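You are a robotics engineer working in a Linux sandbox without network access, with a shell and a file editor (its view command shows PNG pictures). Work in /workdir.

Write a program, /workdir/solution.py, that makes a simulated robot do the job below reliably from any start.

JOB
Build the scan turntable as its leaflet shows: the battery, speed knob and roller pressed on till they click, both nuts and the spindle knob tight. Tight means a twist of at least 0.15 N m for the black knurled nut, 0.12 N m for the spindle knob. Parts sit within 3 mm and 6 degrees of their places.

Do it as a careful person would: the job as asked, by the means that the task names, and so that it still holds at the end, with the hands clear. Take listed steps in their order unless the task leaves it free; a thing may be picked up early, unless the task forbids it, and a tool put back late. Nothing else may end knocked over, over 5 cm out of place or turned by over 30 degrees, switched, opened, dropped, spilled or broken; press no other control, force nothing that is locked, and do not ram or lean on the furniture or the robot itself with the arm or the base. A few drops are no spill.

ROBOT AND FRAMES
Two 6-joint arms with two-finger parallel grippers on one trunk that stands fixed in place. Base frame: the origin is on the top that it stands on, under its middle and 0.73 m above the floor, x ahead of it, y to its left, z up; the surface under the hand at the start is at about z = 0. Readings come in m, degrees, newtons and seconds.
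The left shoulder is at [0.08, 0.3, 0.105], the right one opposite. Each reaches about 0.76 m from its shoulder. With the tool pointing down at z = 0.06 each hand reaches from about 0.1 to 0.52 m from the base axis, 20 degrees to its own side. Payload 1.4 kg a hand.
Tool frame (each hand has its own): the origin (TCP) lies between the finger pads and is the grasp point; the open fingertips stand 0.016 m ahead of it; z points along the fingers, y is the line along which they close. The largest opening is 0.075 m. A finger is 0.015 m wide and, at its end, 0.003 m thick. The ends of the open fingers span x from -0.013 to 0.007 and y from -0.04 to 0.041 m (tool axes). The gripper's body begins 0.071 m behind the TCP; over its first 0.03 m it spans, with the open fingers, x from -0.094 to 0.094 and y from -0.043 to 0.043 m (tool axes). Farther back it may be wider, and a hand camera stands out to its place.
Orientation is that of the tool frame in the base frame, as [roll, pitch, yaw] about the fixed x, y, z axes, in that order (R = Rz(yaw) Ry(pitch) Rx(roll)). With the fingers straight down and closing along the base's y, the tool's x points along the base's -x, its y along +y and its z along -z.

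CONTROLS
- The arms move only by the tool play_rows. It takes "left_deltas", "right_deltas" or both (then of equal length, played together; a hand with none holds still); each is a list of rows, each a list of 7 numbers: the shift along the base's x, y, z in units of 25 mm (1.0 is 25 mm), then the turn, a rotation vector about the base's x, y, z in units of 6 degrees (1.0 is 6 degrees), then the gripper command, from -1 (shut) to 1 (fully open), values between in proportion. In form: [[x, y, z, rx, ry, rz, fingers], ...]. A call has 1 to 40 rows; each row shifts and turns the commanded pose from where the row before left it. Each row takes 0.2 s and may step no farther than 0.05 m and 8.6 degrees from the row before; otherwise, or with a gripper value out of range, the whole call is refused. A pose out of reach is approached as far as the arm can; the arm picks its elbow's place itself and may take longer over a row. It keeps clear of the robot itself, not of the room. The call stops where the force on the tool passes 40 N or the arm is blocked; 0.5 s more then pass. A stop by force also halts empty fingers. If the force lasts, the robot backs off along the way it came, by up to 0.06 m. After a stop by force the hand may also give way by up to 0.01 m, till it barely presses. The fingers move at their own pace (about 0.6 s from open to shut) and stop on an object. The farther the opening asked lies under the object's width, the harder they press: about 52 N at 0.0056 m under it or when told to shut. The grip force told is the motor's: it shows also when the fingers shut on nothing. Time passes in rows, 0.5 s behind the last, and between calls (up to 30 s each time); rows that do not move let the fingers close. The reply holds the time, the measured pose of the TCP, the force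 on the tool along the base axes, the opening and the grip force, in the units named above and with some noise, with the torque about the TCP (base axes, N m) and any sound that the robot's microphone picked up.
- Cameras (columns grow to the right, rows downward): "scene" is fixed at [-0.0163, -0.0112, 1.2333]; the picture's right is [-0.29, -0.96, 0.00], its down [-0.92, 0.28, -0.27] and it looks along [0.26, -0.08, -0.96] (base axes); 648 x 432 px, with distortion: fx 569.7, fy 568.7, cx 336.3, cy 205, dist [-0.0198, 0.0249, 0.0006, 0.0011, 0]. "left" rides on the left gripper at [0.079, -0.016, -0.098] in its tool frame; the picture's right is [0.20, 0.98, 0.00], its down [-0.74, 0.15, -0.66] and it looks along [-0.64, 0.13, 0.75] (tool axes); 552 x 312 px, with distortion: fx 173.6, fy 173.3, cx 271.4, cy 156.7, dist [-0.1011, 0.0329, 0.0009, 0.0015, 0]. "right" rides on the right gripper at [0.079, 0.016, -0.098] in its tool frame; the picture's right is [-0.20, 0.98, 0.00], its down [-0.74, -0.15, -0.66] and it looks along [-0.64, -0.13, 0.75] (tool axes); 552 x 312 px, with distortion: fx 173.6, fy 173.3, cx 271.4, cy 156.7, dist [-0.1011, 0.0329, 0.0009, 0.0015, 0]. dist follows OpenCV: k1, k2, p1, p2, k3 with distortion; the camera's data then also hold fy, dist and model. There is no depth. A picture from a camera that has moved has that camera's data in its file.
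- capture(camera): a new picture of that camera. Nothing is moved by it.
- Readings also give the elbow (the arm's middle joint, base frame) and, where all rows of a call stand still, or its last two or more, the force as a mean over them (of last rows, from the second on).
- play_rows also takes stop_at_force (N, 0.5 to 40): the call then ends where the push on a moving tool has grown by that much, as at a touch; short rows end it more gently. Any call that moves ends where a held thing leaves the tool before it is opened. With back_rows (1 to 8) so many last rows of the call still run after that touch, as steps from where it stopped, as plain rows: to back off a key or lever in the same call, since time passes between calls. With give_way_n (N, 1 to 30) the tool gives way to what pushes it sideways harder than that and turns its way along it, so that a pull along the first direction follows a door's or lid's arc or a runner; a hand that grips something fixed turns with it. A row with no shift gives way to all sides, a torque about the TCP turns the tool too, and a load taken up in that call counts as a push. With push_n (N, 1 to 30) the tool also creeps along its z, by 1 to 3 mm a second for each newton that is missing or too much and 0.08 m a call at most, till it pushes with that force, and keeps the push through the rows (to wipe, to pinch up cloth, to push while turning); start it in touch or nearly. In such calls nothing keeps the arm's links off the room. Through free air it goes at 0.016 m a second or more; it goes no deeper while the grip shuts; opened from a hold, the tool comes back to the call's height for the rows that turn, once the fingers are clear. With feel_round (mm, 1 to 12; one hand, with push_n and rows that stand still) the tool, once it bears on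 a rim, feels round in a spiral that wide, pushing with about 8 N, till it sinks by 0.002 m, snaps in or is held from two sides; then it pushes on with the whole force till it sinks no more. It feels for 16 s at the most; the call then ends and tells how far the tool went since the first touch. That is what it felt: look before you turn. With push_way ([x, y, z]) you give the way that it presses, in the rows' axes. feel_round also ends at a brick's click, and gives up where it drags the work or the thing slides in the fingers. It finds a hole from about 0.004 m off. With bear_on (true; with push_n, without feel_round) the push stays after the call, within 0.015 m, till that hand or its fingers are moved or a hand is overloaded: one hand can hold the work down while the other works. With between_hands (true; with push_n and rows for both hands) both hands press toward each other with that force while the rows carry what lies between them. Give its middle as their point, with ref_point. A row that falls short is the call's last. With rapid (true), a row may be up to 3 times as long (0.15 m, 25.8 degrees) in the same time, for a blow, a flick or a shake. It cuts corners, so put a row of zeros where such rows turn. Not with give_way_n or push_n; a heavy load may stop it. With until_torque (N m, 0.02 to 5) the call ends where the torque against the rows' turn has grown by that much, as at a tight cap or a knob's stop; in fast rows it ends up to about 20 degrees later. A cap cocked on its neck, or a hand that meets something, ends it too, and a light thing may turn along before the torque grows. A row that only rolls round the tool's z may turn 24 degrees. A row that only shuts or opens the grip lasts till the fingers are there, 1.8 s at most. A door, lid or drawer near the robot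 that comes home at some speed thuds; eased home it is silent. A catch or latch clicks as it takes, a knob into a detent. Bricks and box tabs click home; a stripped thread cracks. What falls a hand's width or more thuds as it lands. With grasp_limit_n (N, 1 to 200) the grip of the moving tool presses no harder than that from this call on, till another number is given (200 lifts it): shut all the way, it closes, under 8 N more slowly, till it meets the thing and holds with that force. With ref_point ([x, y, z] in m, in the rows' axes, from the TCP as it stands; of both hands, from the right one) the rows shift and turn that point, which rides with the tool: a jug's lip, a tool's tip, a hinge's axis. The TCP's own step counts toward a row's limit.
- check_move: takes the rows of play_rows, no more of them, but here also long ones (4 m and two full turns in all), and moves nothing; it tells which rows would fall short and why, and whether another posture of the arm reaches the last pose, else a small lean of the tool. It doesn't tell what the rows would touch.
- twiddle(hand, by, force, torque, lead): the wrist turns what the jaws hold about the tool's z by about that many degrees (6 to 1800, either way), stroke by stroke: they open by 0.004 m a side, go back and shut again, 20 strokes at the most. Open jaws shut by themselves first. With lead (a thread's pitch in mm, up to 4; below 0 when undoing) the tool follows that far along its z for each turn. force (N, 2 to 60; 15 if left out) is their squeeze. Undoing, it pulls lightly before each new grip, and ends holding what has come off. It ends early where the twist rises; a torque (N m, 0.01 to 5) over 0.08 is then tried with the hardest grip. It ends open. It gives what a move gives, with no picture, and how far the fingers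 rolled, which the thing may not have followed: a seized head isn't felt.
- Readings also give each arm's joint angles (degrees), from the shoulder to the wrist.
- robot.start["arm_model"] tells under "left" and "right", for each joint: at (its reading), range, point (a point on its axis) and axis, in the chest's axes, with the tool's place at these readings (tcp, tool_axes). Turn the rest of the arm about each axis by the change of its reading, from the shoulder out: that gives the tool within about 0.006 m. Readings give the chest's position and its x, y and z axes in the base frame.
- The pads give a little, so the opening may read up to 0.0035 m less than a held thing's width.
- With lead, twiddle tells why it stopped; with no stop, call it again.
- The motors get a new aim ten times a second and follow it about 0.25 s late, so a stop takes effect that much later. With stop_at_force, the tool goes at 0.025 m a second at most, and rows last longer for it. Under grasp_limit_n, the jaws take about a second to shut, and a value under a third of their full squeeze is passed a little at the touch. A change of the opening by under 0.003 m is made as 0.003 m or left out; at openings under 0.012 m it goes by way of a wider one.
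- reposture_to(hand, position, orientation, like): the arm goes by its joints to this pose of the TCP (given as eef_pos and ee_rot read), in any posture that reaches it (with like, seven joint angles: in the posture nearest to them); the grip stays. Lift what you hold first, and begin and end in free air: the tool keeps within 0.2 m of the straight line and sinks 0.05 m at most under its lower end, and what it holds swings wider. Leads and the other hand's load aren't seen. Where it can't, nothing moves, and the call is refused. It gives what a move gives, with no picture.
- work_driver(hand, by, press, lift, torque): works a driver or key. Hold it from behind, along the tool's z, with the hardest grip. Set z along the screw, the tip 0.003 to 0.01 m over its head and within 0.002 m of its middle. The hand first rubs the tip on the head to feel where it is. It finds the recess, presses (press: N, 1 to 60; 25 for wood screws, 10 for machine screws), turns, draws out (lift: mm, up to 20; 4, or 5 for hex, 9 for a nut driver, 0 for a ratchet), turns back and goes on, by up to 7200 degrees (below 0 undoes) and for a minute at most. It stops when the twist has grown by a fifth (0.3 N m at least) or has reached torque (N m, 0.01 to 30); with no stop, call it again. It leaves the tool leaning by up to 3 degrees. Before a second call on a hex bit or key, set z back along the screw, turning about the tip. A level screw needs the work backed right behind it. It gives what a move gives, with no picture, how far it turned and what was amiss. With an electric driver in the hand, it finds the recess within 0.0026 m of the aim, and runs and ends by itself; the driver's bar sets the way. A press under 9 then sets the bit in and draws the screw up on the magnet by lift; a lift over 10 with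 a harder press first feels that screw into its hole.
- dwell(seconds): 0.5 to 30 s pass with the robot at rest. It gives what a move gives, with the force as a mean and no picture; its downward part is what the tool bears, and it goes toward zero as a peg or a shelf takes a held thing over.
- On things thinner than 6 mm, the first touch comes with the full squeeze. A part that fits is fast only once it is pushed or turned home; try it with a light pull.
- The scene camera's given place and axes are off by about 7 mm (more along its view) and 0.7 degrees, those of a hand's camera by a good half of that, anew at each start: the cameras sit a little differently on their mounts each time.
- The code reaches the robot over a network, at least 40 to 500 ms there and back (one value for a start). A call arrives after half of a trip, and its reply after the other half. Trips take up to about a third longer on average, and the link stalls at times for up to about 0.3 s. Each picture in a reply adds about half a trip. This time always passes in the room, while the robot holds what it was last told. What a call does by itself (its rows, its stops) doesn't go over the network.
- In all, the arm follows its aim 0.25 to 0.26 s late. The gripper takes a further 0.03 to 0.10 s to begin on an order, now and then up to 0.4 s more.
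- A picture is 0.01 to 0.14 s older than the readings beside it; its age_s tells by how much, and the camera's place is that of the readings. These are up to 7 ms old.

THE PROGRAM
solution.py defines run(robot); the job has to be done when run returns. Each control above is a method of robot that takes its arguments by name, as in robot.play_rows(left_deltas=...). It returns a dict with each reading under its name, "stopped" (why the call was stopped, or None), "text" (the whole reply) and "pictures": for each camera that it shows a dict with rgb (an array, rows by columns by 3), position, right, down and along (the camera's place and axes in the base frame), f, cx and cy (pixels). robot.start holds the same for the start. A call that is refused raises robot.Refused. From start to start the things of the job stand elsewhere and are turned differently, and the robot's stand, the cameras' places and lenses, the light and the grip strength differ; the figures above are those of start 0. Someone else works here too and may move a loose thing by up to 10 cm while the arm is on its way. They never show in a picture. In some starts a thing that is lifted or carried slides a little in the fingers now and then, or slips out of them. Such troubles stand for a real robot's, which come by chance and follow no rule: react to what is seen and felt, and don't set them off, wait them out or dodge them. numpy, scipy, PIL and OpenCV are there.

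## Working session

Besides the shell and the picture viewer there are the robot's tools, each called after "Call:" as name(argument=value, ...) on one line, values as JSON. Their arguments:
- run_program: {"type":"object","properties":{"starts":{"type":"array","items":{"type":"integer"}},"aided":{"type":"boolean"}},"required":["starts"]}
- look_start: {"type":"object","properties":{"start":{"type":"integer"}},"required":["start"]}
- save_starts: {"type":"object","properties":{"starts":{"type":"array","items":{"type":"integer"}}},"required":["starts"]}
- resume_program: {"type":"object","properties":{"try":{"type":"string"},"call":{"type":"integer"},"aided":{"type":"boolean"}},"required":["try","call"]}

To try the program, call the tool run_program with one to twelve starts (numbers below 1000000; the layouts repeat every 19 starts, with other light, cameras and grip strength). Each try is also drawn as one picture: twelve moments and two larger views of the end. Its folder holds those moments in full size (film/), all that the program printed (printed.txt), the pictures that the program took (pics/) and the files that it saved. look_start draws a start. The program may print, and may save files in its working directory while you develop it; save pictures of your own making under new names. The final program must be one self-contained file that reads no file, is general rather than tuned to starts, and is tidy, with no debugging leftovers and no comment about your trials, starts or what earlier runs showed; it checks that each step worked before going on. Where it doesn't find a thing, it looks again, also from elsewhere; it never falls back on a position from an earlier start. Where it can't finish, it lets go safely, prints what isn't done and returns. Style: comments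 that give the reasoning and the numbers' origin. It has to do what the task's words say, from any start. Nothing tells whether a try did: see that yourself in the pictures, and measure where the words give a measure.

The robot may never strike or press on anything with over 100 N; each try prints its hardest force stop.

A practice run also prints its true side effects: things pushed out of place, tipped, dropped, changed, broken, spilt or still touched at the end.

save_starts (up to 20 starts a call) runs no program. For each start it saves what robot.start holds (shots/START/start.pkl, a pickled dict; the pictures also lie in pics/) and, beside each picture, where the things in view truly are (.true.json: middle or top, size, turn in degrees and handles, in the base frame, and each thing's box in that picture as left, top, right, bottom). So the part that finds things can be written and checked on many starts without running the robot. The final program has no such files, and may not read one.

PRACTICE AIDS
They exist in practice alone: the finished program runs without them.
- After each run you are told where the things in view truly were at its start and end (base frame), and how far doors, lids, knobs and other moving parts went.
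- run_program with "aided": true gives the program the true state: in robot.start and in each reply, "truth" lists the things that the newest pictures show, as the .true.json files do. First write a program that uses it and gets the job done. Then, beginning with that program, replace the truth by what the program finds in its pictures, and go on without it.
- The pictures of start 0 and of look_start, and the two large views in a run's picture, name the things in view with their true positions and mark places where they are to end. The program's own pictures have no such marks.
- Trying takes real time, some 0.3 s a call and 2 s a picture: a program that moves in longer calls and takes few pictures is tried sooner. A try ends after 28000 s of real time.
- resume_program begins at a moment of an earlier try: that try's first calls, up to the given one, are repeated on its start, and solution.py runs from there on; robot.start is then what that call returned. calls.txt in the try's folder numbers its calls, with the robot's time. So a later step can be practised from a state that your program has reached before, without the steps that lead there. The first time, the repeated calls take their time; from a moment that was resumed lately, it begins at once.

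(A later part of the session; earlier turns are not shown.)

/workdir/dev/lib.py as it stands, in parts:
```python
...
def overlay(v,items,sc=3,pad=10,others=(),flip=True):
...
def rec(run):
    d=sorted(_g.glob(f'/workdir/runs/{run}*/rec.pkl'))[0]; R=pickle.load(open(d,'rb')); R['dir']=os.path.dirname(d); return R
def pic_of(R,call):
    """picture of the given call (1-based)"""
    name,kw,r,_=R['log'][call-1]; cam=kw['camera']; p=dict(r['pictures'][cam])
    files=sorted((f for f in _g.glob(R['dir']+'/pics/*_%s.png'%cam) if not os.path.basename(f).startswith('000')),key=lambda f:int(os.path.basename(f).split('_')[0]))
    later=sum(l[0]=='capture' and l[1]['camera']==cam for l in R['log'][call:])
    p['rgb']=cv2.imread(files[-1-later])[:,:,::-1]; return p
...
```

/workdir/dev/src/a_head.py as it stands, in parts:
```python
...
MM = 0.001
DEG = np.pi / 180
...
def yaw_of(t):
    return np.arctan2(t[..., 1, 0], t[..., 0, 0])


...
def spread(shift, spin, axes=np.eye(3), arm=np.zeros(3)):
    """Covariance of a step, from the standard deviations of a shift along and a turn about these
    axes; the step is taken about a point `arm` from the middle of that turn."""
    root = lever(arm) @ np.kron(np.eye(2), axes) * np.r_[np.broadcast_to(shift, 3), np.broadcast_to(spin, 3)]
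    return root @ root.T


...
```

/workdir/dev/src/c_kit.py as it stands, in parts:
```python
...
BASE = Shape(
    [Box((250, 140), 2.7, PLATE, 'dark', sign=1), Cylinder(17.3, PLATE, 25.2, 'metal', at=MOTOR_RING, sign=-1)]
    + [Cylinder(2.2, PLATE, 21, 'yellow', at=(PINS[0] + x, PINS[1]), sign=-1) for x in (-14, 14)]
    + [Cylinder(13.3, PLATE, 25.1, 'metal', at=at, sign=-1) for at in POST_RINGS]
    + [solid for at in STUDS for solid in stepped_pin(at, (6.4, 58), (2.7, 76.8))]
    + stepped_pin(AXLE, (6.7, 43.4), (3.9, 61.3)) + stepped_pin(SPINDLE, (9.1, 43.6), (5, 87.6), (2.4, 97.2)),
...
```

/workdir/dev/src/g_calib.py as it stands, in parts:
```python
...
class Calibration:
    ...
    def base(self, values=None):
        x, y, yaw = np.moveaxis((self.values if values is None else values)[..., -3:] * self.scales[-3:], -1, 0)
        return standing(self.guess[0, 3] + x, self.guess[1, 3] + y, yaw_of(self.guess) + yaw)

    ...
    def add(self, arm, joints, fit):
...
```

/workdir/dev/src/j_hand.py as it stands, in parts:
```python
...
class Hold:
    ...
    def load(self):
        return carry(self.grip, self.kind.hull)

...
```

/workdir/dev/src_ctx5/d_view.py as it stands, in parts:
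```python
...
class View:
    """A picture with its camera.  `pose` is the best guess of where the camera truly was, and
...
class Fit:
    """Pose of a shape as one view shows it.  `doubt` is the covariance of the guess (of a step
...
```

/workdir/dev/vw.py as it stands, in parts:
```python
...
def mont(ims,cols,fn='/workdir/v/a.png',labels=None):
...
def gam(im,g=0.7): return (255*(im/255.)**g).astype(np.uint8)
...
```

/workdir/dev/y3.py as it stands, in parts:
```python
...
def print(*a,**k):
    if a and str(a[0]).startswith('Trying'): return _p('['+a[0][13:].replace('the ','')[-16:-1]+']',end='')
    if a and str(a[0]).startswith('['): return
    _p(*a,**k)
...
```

```bash
cd /workdir/dev; sed -n 100,170p src/d_view.py; python - <<'E'
from lib import *
import glob,os
f=lambda T:(np.round(T[:3,3]*1e3,1).tolist(),round(float(np.degrees(yaw_of(T))),1))
for d in sorted(glob.glob('../runs/040_start*')+glob.glob('../runs/038_start*')):
    R=rec(os.path.basename(d))
    n=[n for n in R['notes'] if n['tag']=='scene'][0]
    v=View(pic_of(R,n['call'])); base=n['base']
    doubt=spread(8*MM,0.7*DEG,arm=base[:3,3]-v.eye)
    a=Fit(v,BASE,base,doubt,start=n['first'])
    fb=[m for m in R['notes'] if m['tag']=='find_base'][0]
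    print(os.path.basename(d),n['call'],'first %.2f'%max(m for m,p in fb['fits']),'search %.2f'%n['match'],f(n['pose']),'start %.2f'%a.match,f(a.pose),'off',np.round((n['first']-base)[:2,3]*1e3))
E
```

```text
        vertex = 0.5 * (before - after) / np.minimum(before - 2 * here + after, -1e-6)
        # The grain of the pictures alone gives contrasts of about 0.015.
        return offsets[best + 1] + 0.5 * np.clip(vertex, -1, 1), np.clip((contrast - 0.015) / 0.05, 0, 1)

    def pixel_rates(self, points, normals):
        """Pixels that each mark moves along its normal for a metre of shift in x, y and z."""
        moved = self.project(points + 0.01 * MM * np.eye(3)[:, None]) - self.project(points)
        return (moved * normals).sum(2).T / (0.01 * MM)


class Fit:
    """Pose of a shape as one view shows it.  `doubt` is the covariance of the guess (of a step
    about the shape's origin).  Gives `pose`, `info` (inverse covariance from the picture alone),
    `count` (edge points in view) and `match` (the share of them that lie on an edge)."""

    def __init__(self, view, shape, guess, doubt, others=(), reaches=(4, 3, 2, 2), start=None):
        self.pose, self.doubt = guess if start is None else start, doubt
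        self.info, self.count, self.match = np.zeros((6, 6)), 0, 0.0
        prior = np.linalg.inv(doubt)
        for reach in reaches:
            points, pixels, normals, signs = view.edge_marks(shape, self.pose, others)
            self.count = len(points)
            if self.count < 10:
                self.match = 0.0
                return
            offsets, clarity = view.nearest_edges(pixels, normals, signs, reach)
            rates = view.pixel_rates(points, normals)
            rates = np.c_[rates, np.cross(points - self.pose[:3, 3], rates)]
            # Neighbouring marks share their errors: all together count like 60 of 0.35 pixels each.
            worth = clarity * np.where(signs == 0, 0.6, 1) / (0.35 ** 2 * max(2, self.count / 60))
            away, step = gap(self.pose, guess), np.zeros(6)
            for scale in reach * np.array([1, 0.5, 0.33, 0.25, 0.25]):
                weights = worth / (1 + ((offsets - rates @ step) / scale) ** 2)
                self.info = rates.T @ (weights[:, None] * rates)
                step = np.linalg.solve(self.info + prior, rates.T @ (weights * offsets) - prior @ away)
            self.pose = nudged(self.pose, step)
            self.match = np.mean(np.minimum(2 * clarity, 1) * (np.abs(offsets - rates @ step) < 0.9))
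        self.doubt = np.linalg.inv(self.info + prior)


def edge_scores(view, shape, guess, places, others=(), blur=1.0):
    """How well the shape's edges lie on the picture's, for each of a stack of poses near a guess."""
    points, _, normals, signs = view.edge_marks(shape, guess, others)
    if len(points) < 10:
        return np.zeros(len(places))
    soft = np.log(cv2.GaussianBlur(view.rgb, (0, 0), blur) + 40)
    slopes = [cv2.Sobel(soft, -1, 1 - k, k) * (view.blind == 0)[..., None].astype(np.float32) / 8 for k in (0, 1)]
    keep = slice(None, None, 1 + len(points) // 400)
    points, normals, signs = carry(inverse(guess), points[keep]), normals[keep].astype(np.float32), signs[keep]
    scores = []
    for batch in np.array_split(places, 1 + len(places) // 500):
        pixels = view.project(carry(batch, points)).astype(np.float32)
        step = sum(cv2.remap(slopes[k], pixels, None, cv2.INTER_LINEAR) * normals[:, k, None] for k in (0, 1))
        value = np.where(signs == 0, 0.6 * np.sqrt((step * step).mean(2)), signs * step.mean(2))
        scores.append(np.clip(value * (1 + blur) / 0.12, -0.5, 1).mean(1))
    return np.concatenate(scores)


def search_fit(view, shape, guess, doubt, others=()):
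    """A Fit from a guess that may be many pixels off: poses are drawn at random from the doubt,
    and then again more narrowly around the best of them."""
    draw = lambda count: RANDOM.multivariate_normal(np.zeros(6), doubt, count)
    rough = view.project(nudged(guess, draw(50))[:, :3, 3]).std(0).max()
    steps, width = 1.2 * draw(int(np.clip(12 * rough ** 2, 300, 5000))), min(0.5, 3 / rough)
    for blur, kept in (1.8, 24), (1.4, 12), (1.0, 3):
        steps = steps[np.argsort(-edge_scores(view, shape, guess, nudged(guess, steps), others, blur))[:kept]]
        if kept > 3:
            steps, width = np.vstack([steps, steps.repeat(40, 0) + width * draw(40 * kept)]), width * 0.6
    return max((Fit(view, shape, guess, doubt, others, start=nudged(guess, step)) for step in steps),
               key=lambda fit: fit.match)
038_start44 60 first 0.88 search 0.88 ([402.6, -5.5, -5.6], 88.5) start 0.88 ([402.6, -5.5, -5.6], 88.5) off [-2. -6.]
038_start46 76 first 0.83 search 0.83 ([422.2, -44.7, -3.7], -89.6) start 0.83 ([422.2, -44.7, -3.7], -89.6) off [-18.  21.]
038_start47 58 first 0.85 search 0.85 ([403.6, -0.2, 5.6], -85.3) start 0.85 ([403.6, -0.2, 5.6], -85.3) off [-0. -1.]
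038_start48 56 first 0.80 search 0.80 ([391.8, -100.9, -8.6], -90.0) start 0.79 ([391.8, -100.9, -8.6], -90.0) off [-14.  -6.]
038_start49 54 first 0.87 search 0.86 ([406.9, -22.0, 0.3], -89.7) start 0.86 ([406.9, -22.0, 0.3], -89.7) off [-2. 22.]
038_start50 55 first 0.87 search 0.87 ([387.7, -8.4, -9.3], -87.6) start 0.87 ([387.7, -8.4, -9.3], -87.6) off [-10.  -0.]
038_start51 58 first 0.83 search 0.84 ([379.7, -59.6, -0.2], -98.1) start 0.84 ([379.7, -59.6, -0.2], -98.1) off [4. 4.]
038_start52 57 first 0.83 search 0.84 ([411.6, -33.0, 1.9], -90.1) start 0.84 ([411.6, -33.0, 1.9], -90.1) off [ 4. 13.]
038_start53 55 first 0.85 search 0.86 ([406.9, -246.6, -3.1], -90.4) start 0.86 ([406.9, -246.6, -3.2], -90.4) off [-0. -0.]
038_start54 61 first 0.86 search 0.86 ([456.0, -145.3, 1.1], -93.6) start 0.86 ([456.0, -145.3, 1.1], -93.6) off [15.  0.]
038_start56 59 first 0.85 search 0.84 ([419.2, -62.4, -6.3], -93.2) start 0.84 ([419.2, -62.4, -6.3], -93.2) off [17. -3.]
038_start61 58 first 0.84 search 0.84 ([396.7, -45.9, 4.0], -90.2) start 0.84 ([396.7, -45.9, 4.0], -90.2) off [-10.   1.]
040_start44 55 first 0.88 search 0.88 ([402.7, -5.5, -5.7], 88.4) start 0.88 ([402.7, -5.5, -5.7], 88.4) off [-2. -6.]
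040_start46 69 first 0.83 search 0.83 ([422.2, -44.7, -3.7], -89.6) start 0.83 ([422.2, -44.7, -3.7], -89.6) off [-18.  21.]
040_start52 56 first 0.83 search 0.83 ([411.6, -33.0, 1.9], -90.1) start 0.83 ([411.6, -33.0, 1.9], -90.1) off [ 4. 13.]
040_start57 54 first 0.85 search 0.84 ([404.6, -238.8, -5.1], -89.6) start 0.84 ([404.6, -238.8, -5.1], -89.6) off [ -8. -14.]
040_start58 60 first 0.84 search 0.84 ([394.5, -65.0, -4.7], -92.7) start 0.84 ([394.5, -65.0, -4.7], -92.7) off [-7. -2.]
040_start59 57 first 0.78 search 0.78 ([406.5, -97.8, -3.9], -89.9) start 0.78 ([406.5, -97.8, -3.9], -89.9) off [-1. -2.]
040_start60 55 first 0.84 search 0.85 ([357.8, -91.5, -5.7], -92.3) start 0.84 ([357.8, -91.5, -5.7], -92.3) off [ 3. -8.]
040_start62 55 first 0.85 search 0.84 ([405.9, -48.3, -8.3], -90.5) start 0.84 ([405.9, -48.3, -8.3], -90.5) off [-1. -3.]
040_start63 83 first 0.85 search 0.86 ([397.0, -7.3, -1.3], 87.6) start 0.86 ([397.0, -7.3, -1.3], 87.6) off [-6. -8.]
040_start64 54 first 0.75 search 0.50 ([390.6, -65.0, -11.6], -74.8) start 0.50 ([390.6, -65.0, -11.6], -74.8) off [-24.   3.]
040_start66 86 first 0.84 search 0.85 ([400.5, -18.9, 0.8], -85.8) start 0.85 ([400.5, -18.9, 0.8], -85.8) off [ -3. -20.]
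040_start74 54 first 0.79 search 0.78 ([408.8, -152.1, 3.0], -90.0) start 0.78 ([408.8, -152.1, 3.0], -90.0) off [-2. -3.]
```

```bash
cd /workdir/dev; python - <<'E'
from lib import *
R=rec('040_start64')
n=[n for n in R['notes'] if n['tag']=='scene'][0]
v=View(pic_of(R,54)); v0=View(pic_of(R,3)); print(v.told, v0.told)
a=overlay(v,[(BASE,n['pose'])],5,20,flip=False); b=overlay(v,[(BASE,n['first'])],5,20,flip=False)
mont([cv2.resize(gam(v.rgb.astype(np.uint8)),None,fx=1.2,fy=1.2),a,b],2)
E
```

```text
[[-0.79 -0.43  0.43 -0.44]
 [-0.61  0.56 -0.56  0.93]
 [-0.   -0.71 -0.7   1.28]
 [ 0.    0.    0.    1.  ]] [[-0.79 -0.43  0.43 -0.44]
 [-0.61  0.56 -0.56  0.93]
 [-0.   -0.71 -0.7   1.28]
 [ 0.    0.    0.    1.  ]]
```

View /workdir/v/a.png

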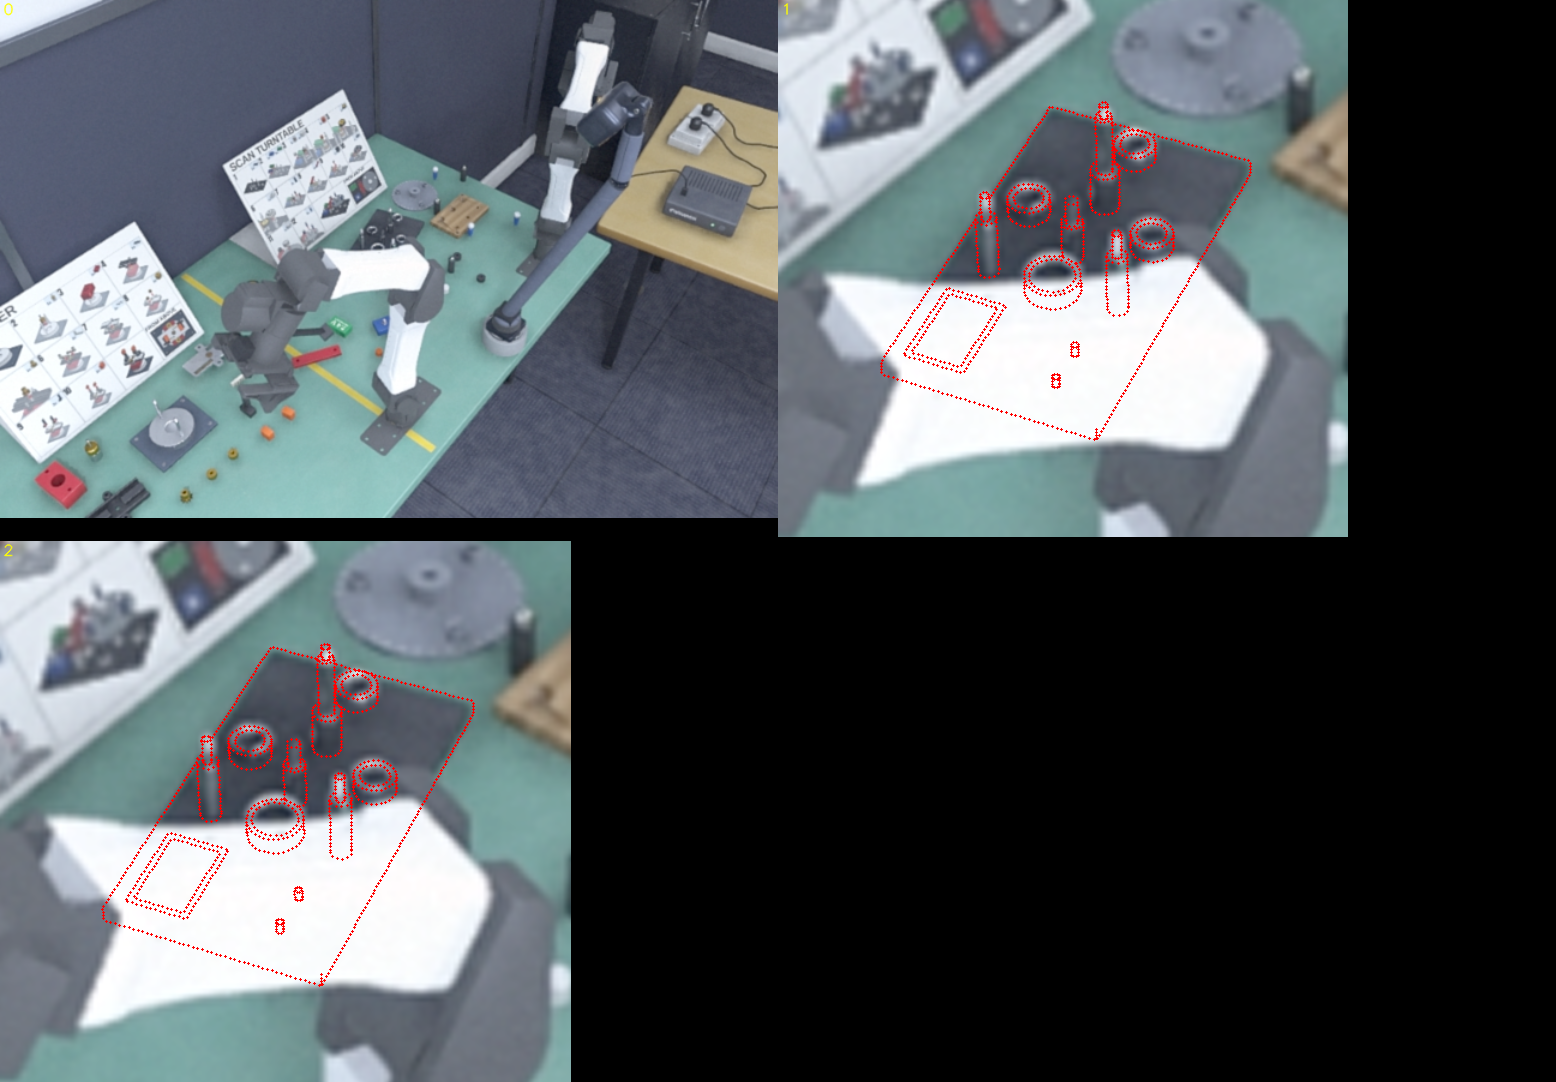

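Call:
save_starts(starts=[64,200,201,202,203,204,205,206,207,208,209,210,211,212,213,214,215,216,217,218])

```text
shots/64: start.pkl, pics/000_scene.true.json, pics/000_right.true.json, pics/000_left.true.json
shots/200: start.pkl, pics/000_scene.true.json, pics/000_right.true.json, pics/000_left.true.json
shots/201: start.pkl, pics/000_scene.true.json, pics/000_right.true.json, pics/000_left.true.json
shots/202: start.pkl, pics/000_scene.true.json, pics/000_right.true.json, pics/000_left.true.json
shots/203: start.pkl, pics/000_scene.true.json, pics/000_right.true.json, pics/000_left.true.json
shots/204: start.pkl, pics/000_scene.true.json, pics/000_right.true.json, pics/000_left.true.json
shots/205: start.pkl, pics/000_scene.true.json, pics/000_right.true.json, pics/000_left.true.json
shots/206: start.pkl, pics/000_scene.true.json, pics/000_right.true.json, pics/000_left.true.json
shots/207: start.pkl, pics/000_scene.true.json, pics/000_right.true.json, pics/000_left.true.json
shots/208: start.pkl, pics/000_scene.true.json, pics/000_right.true.json, pics/000_left.true.json
shots/209: start.pkl, pics/000_scene.true.json, pics/000_right.true.json, pics/000_left.true.json
shots/210: start.pkl, pics/000_scene.true.json, pics/000_right.true.json, pics/000_left.true.json
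shots/211: start.pkl, pics/000_scene.true.json, pics/000_right.true.json, pics/000_left.true.json
shots/212: start.pkl, pics/000_scene.true.json, pics/000_right.true.json, pics/000_left.true.json
shots/213: start.pkl, pics/000_scene.true.json, pics/000_right.true.json, pics/000_left.true.json
shots/214: start.pkl, pics/000_scene.true.json, pics/000_right.true.json, pics/000_left.true.json
shots/215: start.pkl, pics/000_scene.true.json, pics/000_right.true.json, pics/000_left.true.json
shots/216: start.pkl, pics/000_scene.true.json, pics/000_right.true.json, pics/000_left.true.json
shots/217: start.pkl, pics/000_scene.true.json, pics/000_right.true.json, pics/000_left.true.json
shots/218: start.pkl, pics/000_scene.true.json, pics/000_right.true.json, pics/000_left.true.json
```

```bash
cd /workdir/dev; python - <<'E'
from lib import *
import glob,os
o=[]
for d in sorted(glob.glob('../shots/*'),key=lambda d:int(os.path.basename(d))):
    s=pickle.load(open(d+'/start.pkl','rb')); p=s['pictures']['scene']
    o.append((os.path.basename(d),np.round(p['position'],2).tolist(),round(p['f'])))
for d in sorted(glob.glob('../runs/0[34][02468]_start*')):
    try:
        j=json.load(open(d+'/pics/000_scene.json')); o.append((d.split('start')[1],np.round(j['position'],2).tolist(),round(j.get('f',0))))
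    except Exception as e: pass
seen=set()
for k,p,f in o:
    if k in seen: continue
    seen.add(k)
    if np.hypot(p[0],p[1])>0.25 or p[2]<1.0: print(k,int(k)%19,p,f)
print(len(seen)); print(s['arm_model']['left'] if 0 else [ (j['at'],j['range']) for j in s['arm_model']['left']['joints']] if 'joints' in s['arm_model']['left'] else s['arm_model']['left'].keys())
E
sed -n 1,112p src/e_kin.py | grep -n "low\|high\|JOINTS" | head
```

```text
1 1 [0.02, -0.35, 1.05] 548
5 5 [0.12, -0.23, 1.03] 483
8 8 [-0.28, -0.06, 1.41] 590
13 13 [0.05, -0.28, 1.06] 434
16 16 [-0.31, 0.41, 0.77] 590
64 7 [-0.44, 0.93, 1.28] 590
100 5 [-0.1, -0.23, 1.33] 590
104 9 [0.06, 0.48, 0.94] 537
105 10 [-0.08, 0.94, 1.04] 590
106 11 [0.02, -0.37, 1.12] 590
110 15 [0.15, -1.09, 0.38] 507
111 16 [-0.27, 0.69, 1.08] 590
113 18 [-0.22, 0.86, 0.97] 590
114 0 [-0.04, -0.38, 1.22] 580
201 11 [0.05, -0.3, 1.15] 590
203 13 [-0.16, -0.32, 1.36] 590
204 14 [-0.05, -0.38, 1.45] 590
206 16 [-0.14, 0.38, 0.91] 588
209 0 [-0.01, -0.52, 1.19] 561
211 2 [0.09, 0.27, 1.06] 590
213 4 [0.04, -0.34, 1.11] 576
214 5 [0.0, -0.37, 1.33] 590
23 4 [-0.22, 0.51, 0.85] 590
33 14 [0.03, -0.27, 1.13] 590
38 0 [-0.04, -0.47, 1.2] 590
42 4 [0.04, -0.35, 1.11] 558
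44 6 [-0.2, -0.59, 1.15] 590
54 16 [-0.15, 0.28, 0.96] 590
57 0 [-0.08, -0.47, 1.19] 590
96
dict_keys(['at', 'range', 'point', 'axis', 'slides', 'tcp', 'tool_axes'])
7:JOINTS = [0, 1, 3, 4, 5, 6]  # The readings' third joint is a fixed dummy.
16:        self.stand, self.zero = np.eye(4), np.radians(model['at'])[JOINTS]
17:        self.low, self.high = np.radians(model['range'])[JOINTS].T
18:        self.points = np.array(model['point'])[JOINTS] + chest
19:        self.axes = unit(np.array(model['axis'])[JOINTS])
79:        return np.nan_to_num(np.minimum(q - self.low, self.high - q).min(-1), nan=-1)
```

```bash
cd /workdir/dev; wc -l src/*; grep -n "PARKED" -r src
```

```text
   131 src/a_head.py
   174 src/b_shapes.py
   113 src/c_kit.py
   169 src/d_view.py
   170 src/e_kin.py
   263 src/e_scan.py
   294 src/f_arm.py
    79 src/g_calib.py
   272 src/h_table.py
   177 src/i_plan.py
   340 src/j_hand.py
   386 src/k_job.py
  2568 total
src/f_arm.py:14:PARKED = np.radians([-70, -10, 75, 80, 90, 0])
src/k_job.py:42:        if length(arm.goal - PARKED) > 5 * DEG:
src/k_job.py:43:            self.cross(arm, PARKED)
src/k_job.py:61:            arm.follow(PARKED, 1.0)
src/k_job.py:98:                self.travel(arm, next((joints for joints in postures if arm.admits(joints, arm.span)), PARKED))
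src/k_job.py:320:            if length(arm.goal - PARKED) > 5 * DEG:
src/k_job.py:368:            arm.follow([arm.lifted(arm.joints, 0.22), PARKED], 1.0)
```

```bash
cd /workdir/dev; cat src/k_job.py
```

```text
# ---------------------------------------------------------------------------
# The job.
# ---------------------------------------------------------------------------

OVER_PARTS = 0.085  # With the TCP this high, the fingers pass over any loose part, wherever it is.


class Job:
    def __init__(self, robot):
        self.robot, self.arms = robot, [Arm(robot, side) for side in ('left', 'right')]
        self.table, self.done = Table(self.arms), 0
        self.hold = self.thread = None  # The part that is being carried, or else screwed down.
        self.sight = None  # The scan of the scene camera's picture before the last move, with the build in it.
        self.slipped = False  # Whether that move let a part slip.
        self.leads = []  # Where it has left a part that had fallen.
        self.scene_error = np.eye(4)  # From where the scene camera is said to be to where it is.

    # Getting about.

    def travel(self, arm, goal):
        """Takes an arm to these joint angles, with the other one parked."""
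        for other in self.arms:
            if other is not arm:
                self.park(other)
        self.cross(arm, goal)

    def cross(self, arm, goal):
        if not arm.reaches(goal, 0):
            raise Setback(f'the {arm.side} arm cannot reach there')
        load = self.hold.load if self.hold and self.hold.arm is arm else np.zeros((0, 3))
        floor = OVER_PARTS + np.max(-load @ arm.tool[2, :3] - 0.02, initial=0)
        way, lack = arm.route(self.table.terrain(arm), goal, load, floor)
        if lack > 3 * MM: say('route lacks', round(lack * 1e3))  # DEV
        if lack > 0.02:
            raise Setback(f'the {arm.side} arm has no clear way')
        arm.bias = arm.bias * np.exp(-length(goal - arm.goal) / (45 * DEG))  # It holds only near where it was learnt.
        arm.follow(way, 0.8 if len(load) else 1.0)

    def park(self, arm):
        if length(arm.goal - PARKED) > 5 * DEG:
            self.cross(arm, PARKED)

    # Looking.

    def overlook(self):
        """A picture of the scene camera, with the arms out of its way."""
        for arm in self.arms:
            self.park(arm)
        view = View(self.robot.capture(camera='scene')['pictures']['scene'])
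        view.pose = self.scene_error @ view.told
        return view

    def outlooks(self):
        """Pictures of the table by the hands, as each raised arm swings over it."""
        for arm in self.arms:
            for swing in 0, 25, 50:
                arm.follow(np.radians([swing, 0, 80, 85, 90, 0]), 1.0)
                yield arm.look()
            arm.follow(PARKED, 1.0)

    def locate_base(self, overview):
        for view in itertools.chain([overview], self.outlooks()):
            base = find_base(self.table.scan(view, with_build=True), Assembly(self.table.fitted))
            if base is not None:
                self.table.base = base
                return
        raise Setback('the base is nowhere to be seen')

    def vantages(self, arm, target, distances, margin):
        """Postures, in random order and above all loose parts, from which a hand looks down at a point."""
        terrain = self.table.terrain(arm, [block((0, 600), (-700, 700), (0, 55))])
        postures, cameras = arm.vantages(terrain, target, distances, margin)
        return RANDOM.permutation(postures[unit(cameras[:, :3, 3] - target)[:, 2] > 0.5])

    def peer(self, target, earlier=()):
        """A picture of a point by the nearer hand that can see it, 35 degrees or more from the earlier ones; or None."""
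        for arm in sorted(self.arms, key=lambda arm: length(arm.link.points[0] - target)):
            postures = self.vantages(arm, target, (0.16, 0.2, 0.25), 0.015)
            fresh = [(joints, eye) for joints, eye in zip(postures, (arm.link.forward(postures) @ arm.mount)[:, :3, 3])
                     if all(unit(eye - target) @ unit(view.eye - target) < np.cos(35 * DEG) for view in earlier)]
            for joints, eye in fresh[:25]:
                if not self.table.build.hides(target[None], eye)[0] and arm.admits(joints, arm.span):
                    self.travel(arm, joints)
                    return arm.look()

    def calibrate(self):
        """Has each hand look at the base from the postures that tell most about the arm's errors."""
        calibration = Calibration(self.arms, self.table.base)
        for arm in self.arms:
            seen = 0
            for _ in range(14):
                # Until the first pictures are in, the hand may be 2 cm from where it is reckoned.
                distances, margin = ((0.25, 0.29, 0.33), 0.03) if seen < 2 else ((0.18, 0.23, 0.29), 0.015)
                postures = self.vantages(arm, raised(self.table.base, 0.03)[:3, 3], distances, margin)[:60]
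                postures = sorted(postures, key=lambda joints: -calibration.gain(arm, joints))
                self.travel(arm, next((joints for joints in postures if arm.admits(joints, arm.span)), PARKED))
                seen += calibration.learn(arm.look())
                self.table.base = calibration.base()
                if seen == 8:
                    break
            else:
                raise Setback(f'the {arm.side} hand does not recognise the base')

    def get_bearings(self):
        """Finds the base and the fixtures, and calibrates the arms and then the scene camera on the base."""
        view = self.overlook()
        self.locate_base(view)
        first = self.table.base
        self.table.chart(view)
        self.calibrate()
        view, base = self.overlook(), self.table.base
        # The scene camera's given pose is off by about 7 mm and 0.7 degrees.
        fit = search_fit(view, BASE, base, spread(8 * MM, 0.7 * DEG, arm=base[:3, 3] - view.eye))
        note('scene', match=fit.match, pose=fit.pose, first=first, base=base)  # DEV
        if fit.match < 0.55 or length(np.subtract(*view.project(np.array([fit.pose, first])[:, :3, 3]))) > 4:
            raise Setback('the base was moved during calibration')
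        self.scene_error = base @ inverse(fit.pose)
        view.pose = self.scene_error @ view.told
        self.table.chart(view)

    def seek_stray(self, kind, lead):
        """Looks from three sides for a part that lies anyhow near this point; tells whether it is there."""
        table, views = self.table, []
        while len(views) < 3 and (view := self.peer(raised(pose(lead), 8 * MM)[:3, 3], views)):
            views.append(view)
            note('peer', kind=kind, cam=view.pose, tool=view.arm.tool, w=view.arm.opening, lead=lead)  # DEV
        if not views:
            return False
        nearby = lambda thing: length(underneath(thing.shape, thing.pose) - lead) < 0.04
        table.loose = [thing for thing in table.loose if not (thing.shape is kind and thing.fallen and nearby(thing))]
        known = [thing for thing in table.loose if thing.worth > SURE or table.trusts(thing) and not nearby(thing)]
        part = find_stray(kind, [Scan(view, table.fixtures) for view in views], table.solids(known), [table.build] + known, lead)
        note('found', kind=kind, pose=part.pose, gain=part.gain, quality=part.quality, known=[(t.shape, t.pose) for t in known])  # DEV
        # A dark part on the dark plate shows by its edges alone, of which 0.55 or more match.
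        if part.gain + part.quality - 0.15 * sum(overlap(part, old) for old in table.mistakes if old.fallen) < 0.55:
            return False
        part.worth = SURE + part.quality
        table.loose = [thing for thing in table.loose if thing in known or not overlap(thing, part)] + [part]
        return True

    def survey(self, kind):
        """Brings the table up to date, and hunts with the hands for a part of this kind if none shows."""
        table, view = self.table, self.overlook()
        earlier, self.sight = self.sight, table.scan(view, with_build=True)
        if Fit(self.sight.view, table.build.shape, table.base, spread(2 * MM, 0.5 * DEG)).match < 0.45:
            self.locate_base(view)
        table.take_stock(view)
        leads = self.leads + (table.leads(kind, self.sight.news(earlier), 3) if self.slipped else [])
        self.leads, self.slipped = [], False
        if any(self.seek_stray(kind, lead) for lead in leads):
            return
        for target in table.hiding_places(kind):
            if closer := self.peer(target):
                table.examine(closer, target)
        if not any(map(table.trusts, table.parts(kind))):
            known = table.solids([thing for thing in table.loose if thing.worth > SURE])
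            signs = self.sight.evidence([colour for _, _, colours in skin(kind) for colour in colours], known)
            any(self.seek_stray(kind, lead) for lead in table.leads(kind, signs, 5))
        if not table.parts(kind):
            raise Setback(f'no loose {kind.name} is to be seen')

    # Handling.

    def pick(self, move):
        arm, part, kind, table = move.arm, move.part, move.part.shape, self.table
        arm.span, rise = min(WIDEST, move.width + move.spare), headroom(kind, part.pose)
        self.travel(arm, arm.lifted(arm.link.inverse(raised(part.pose @ move.grip, rise)), OVER_PARTS))
        arm.learn()
        table.examine(arm.look(), part.pose[:3, 3])
        if part not in table.parts(kind) or part.worth < SURE:
            raise Setback(f'the {kind.name} is not where it was seen')
        terrain = table.terrain(arm, without=part if part.fallen else None)
        if not np.isfinite(tool_costs(arm, terrain, (part.pose @ move.grip)[None], arm.span, rise, 2 * MM)[0]):
            raise Setback(f'there is no room for this grip on the {kind.name}')
        arm.slide(raised(part.pose @ move.grip, rise))
        drift = np.zeros(3)
        for _ in range(3):
            drift = arm.land(raised(part.pose @ move.grip, 0.5 * MM), drift)
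            # The second view comes from another side, and so mends the first one's error in depth.
            view = arm.look()
            fit = search_fit(view, kind, part.pose, part.doubt + spread(0.5 * MM, 0.2 * DEG), table.around(part))
            note('low', kind=kind, cam=view.pose, tool=arm.tool, w=arm.opening, pose=fit.pose, guess=part.pose, match=fit.match)  # DEV
            if fit.match < 0.4:
                raise Setback(f'the {kind.name} is not between the fingers')
            off, part.pose = length(gap(fit.pose, part.pose)[:2]), fit.pose
            if off < 2 * MM:
                break
        arm.set_fingers(0)
        # The pads give by up to 3.5 mm.
        if not -4.5 * MM < arm.opening - move.width < 2.5 * MM:
            arm.set_fingers(move.width + move.spare)
            table.mistakes.append(copy.copy(part))
            raise Setback(f'the fingers did not close on the {kind.name}')
        self.hold = Hold(arm, part)
        table.loose.remove(part)
        arm.rise(15 * MM)
        if not self.hold.measure([table.build]):
            raise Setback(f'the {kind.name} is not in the fingers as it should be')

    def bring(self, place, height=0.0):
        """Takes the held part to this pose, or above it if the TCP is to be at this height."""
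        arm = self.hold.arm
        self.travel(arm, arm.lifted(arm.link.inverse(place @ inverse(self.hold.grip)), height))
        self.hold.check()

    def let_go(self):
        hold, arm, self.hold = self.hold, self.hold.arm, None
        clear = headroom(hold.kind, hold.thing.pose)
        arm.relax()
        arm.set_fingers(hold.width + 12 * MM)
        arm.rise(clear)

    def set_down(self, place):
        arm = self.hold.arm
        self.bring(raised(place, 20 * MM))
        arm.learn()
        self.hold.measure([self.table.build])
        arm.slide(raised(place, 2 * MM) @ inverse(self.hold.grip))
        for _ in range(4):
            if arm.held_up < 4 * MM:
                arm.slide(raised(arm.sent, -4 * MM))
        kind, rest = self.hold.kind, self.hold.thing.pose
        stands = lean_of(place) < 35 * DEG and carry(place, kind.hull)[:, 2].min() < 2 * MM
        self.table.loose.append(Sighting(kind, levelled(rest) if stands else rest, quality=SURE))
        self.let_go()

    def insert(self, step, turn):
        hold, table = self.hold, self.table
        for attempt, tries in enumerate((8, 16)):
            if attempt:  # The part may have shifted in the fingers.
                self.bring(raised(hold.origin, 20 * MM))
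                hold.measure([table.build])
            above = lambda: raised(table.base @ table.place(step, turn), step.top - step.seat + 10 * MM)
            # A first look from above all pins tells whether the base is still where it was.
            self.bring(above(), 0.15)
            table.sight_base(hold.arm.look(), step, hold.thing)
            self.bring(above())
            hold.arm.learn()
            insertion = Insertion(table, hold, step, turn)
            if (attempt or not insertion.in_doubt) and insertion.run(tries):
                return
        raise Setback(f'the {hold.kind.name} does not go into its place')

    def inspect(self, arm, step, turn, height):
        """Looks whether a part sits in its place, at this height: with the hand that has left it, and in
        doubt from elsewhere."""
        table = self.table
        place = lambda base: base @ levelled(table.place(step, turn), height)
        for attempt in range(3):
            view = self.peer(raised(place(table.base), step.kind.height)[:3, 3]) if attempt else arm.look()
            if not view:
                continue
            base = table.sight_base(view, step, Thing(step.kind, place(table.base)))
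            others = [Thing(Assembly(table.fitted), base)]
            seated = Fit(view, step.kind, place(base), spread(0.6 * MM, 1 * DEG), others)
            free = search_fit(view, step.kind, place(base), spread(6 * MM, 3 * DEG), others)
            note('inspect', kind=step.kind, cam=view.pose, tool=view.arm.tool, w=view.arm.opening, pose=seated.pose, off=gap(free.pose, place(base)), match=seated.match, m1=free.match, count=seated.count)  # DEV
            if seated.match > max(0.45, free.match - 0.12):
                return True
        if free.match > 0.75:  # It has stuck on the way.
            table.loose.append(Sighting(step.kind, free.pose, quality=SURE + free.match))
        else:
            self.leads, self.slipped = [place(table.base)[:3, 3]], True
        return False

    def fit(self, step, turn):
        arm = self.hold.arm
        self.insert(step, turn)
        if step.finish == 'screw':
            self.thread, self.hold = Tightening(self.table, self.hold, step, turn), None
            return self.tighten()
        self.let_go()
        if 'snap' not in arm.sounds and not self.inspect(arm, step, turn, step.seat):
            raise Setback(f'the {step.kind.name} does not sit in its place')
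        self.table.fitted.append(Thing(step.kind, self.table.place(step, turn)))

    def return_to_thread(self, variety):
        """After a setback, takes a hand back over the part that was being screwed down."""
        thread = self.thread
        thread.use(*plan_twist(self.table, self.arms, thread.step, variety))
        arm, tool = thread.arm, thread.tools(0.0)
        arm.span, above = thread.hold.width + SPARE, arm.lifted(arm.link.inverse(tool), tool[2, 3] + 20 * MM)
        self.travel(arm, above)
        if not self.inspect(arm, thread.step, thread.turn, thread.place[2, 3]):
            self.thread = None
            raise Setback(f'the {thread.step.kind.name} has come off its thread')
        self.travel(arm, above)
        thread.sight()

    def tighten(self):
        thread = self.thread
        tight = thread.run()
        self.thread, self.hold = None, thread.hold
        if not tight:
            raise Setback(f'the {thread.step.kind.name} is not on its thread')
        self.let_go()
        self.table.fitted.append(Thing(thread.step.kind, self.table.place(thread.step)))

    def put_back(self):
        """Sets the held part down where it came from.  One that had fallen is rather stood on the nearest bare spot."""
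        arm, hold = self.hold.arm, self.hold
        arm.rise(hold.kind.height + 0.03)
        terrain, origin = self.table.terrain(arm), hold.origin[:3, 3]
        spots = [origin] * int(not astray(hold.origin)) + self.table.bare_spots(terrain, hold.kind, origin)
        for spot in spots:
            places = standing(*spot[:2], yaw_of(hold.origin) + YAWS * DEG)
            costs = tool_costs(arm, terrain, places @ inverse(hold.grip), hold.width + 12 * MM, 0.025)
            if costs.min() < 9:
                return self.set_down(places[np.argmin(costs)])
        self.set_down(hold.origin)

    def recover(self):
        """Sets down what is still held, and brings the hands clear."""
        if self.hold and not self.hold.lost:
            self.put_back()
        self.slipped, self.hold = self.slipped or bool(self.hold), None
        for arm in self.arms:
            if length(arm.goal - PARKED) > 5 * DEG:
                arm.relax()
                arm.set_fingers(max(arm.span, arm.opening + 10 * MM))
                arm.rise(0.03)
                self.park(arm)

    def persist(self, action, tries):
        """Runs an action till it gives True, with the count of the setbacks so far as its argument."""
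        setbacks, tidy = 0, True
        for _ in range(tries):
            try:
                if not tidy:
                    self.recover()
                tidy = True
                if action(setbacks):
                    return
            except (Setback, self.robot.Refused) as setback:
                print(f'Trying anew: {setback}.')
                note('setback', text=str(setback), tb=traceback.format_exc())  # DEV
                setbacks, tidy = setbacks + 1, False
        raise Setback('there were too many setbacks')

    def advance(self, step, setbacks):
        """Makes one move for a step; tells whether that completed it."""
        if self.thread:
            self.return_to_thread(0.4 * setbacks)
            self.tighten()
            return True
        self.survey(step.kind)
        parts = list(filter(self.table.trusts, self.table.parts(step.kind))) or self.table.parts(step.kind)[:1]
        if not (move := plan_move(self.table, self.arms, step, parts, 0.4 * setbacks)):
            self.table.disbelieve(parts)
            self.leads = [underneath(step.kind, part.pose) for part in parts if part.fallen]
            raise Setback(f'no grip takes the {step.kind.name} to its place')
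        note('move', kind=step.kind, arm=move.arm.side, cost=move.cost, target=move.target, grip=move.grip, pose=move.part.pose)  # DEV
        fallen = move.part.fallen
        self.leads = [underneath(step.kind, move.part.pose)] * int(fallen)
        self.pick(move)
        self.leads = []
        if move.target is None:
            self.fit(step, move.turn)
        else:
            self.set_down(move.target)
            self.leads = [underneath(step.kind, move.target)] * int(fallen)  # It may roll, or topple again.
        return move.target is None

    def prepare(self):
        for arm in self.arms:
            arm.follow([arm.lifted(arm.joints, 0.22), PARKED], 1.0)
        self.persist(lambda setbacks: self.get_bearings() or True, 3)

    def work(self, step):
        self.persist(lambda setbacks: self.advance(step, setbacks), 12)

    def run(self):
        try:
            self.prepare()
            for step in STEPS:
                self.work(step)
                self.done += 1
        except Setback as setback:
            print(f'Giving up: {setback}.  Not fitted:', ', '.join(step.kind.name for step in STEPS[self.done:]) + '.')
        self.persist(lambda setbacks: self.recover() or True, 3)


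def run(robot):
    Job(robot).run()
```

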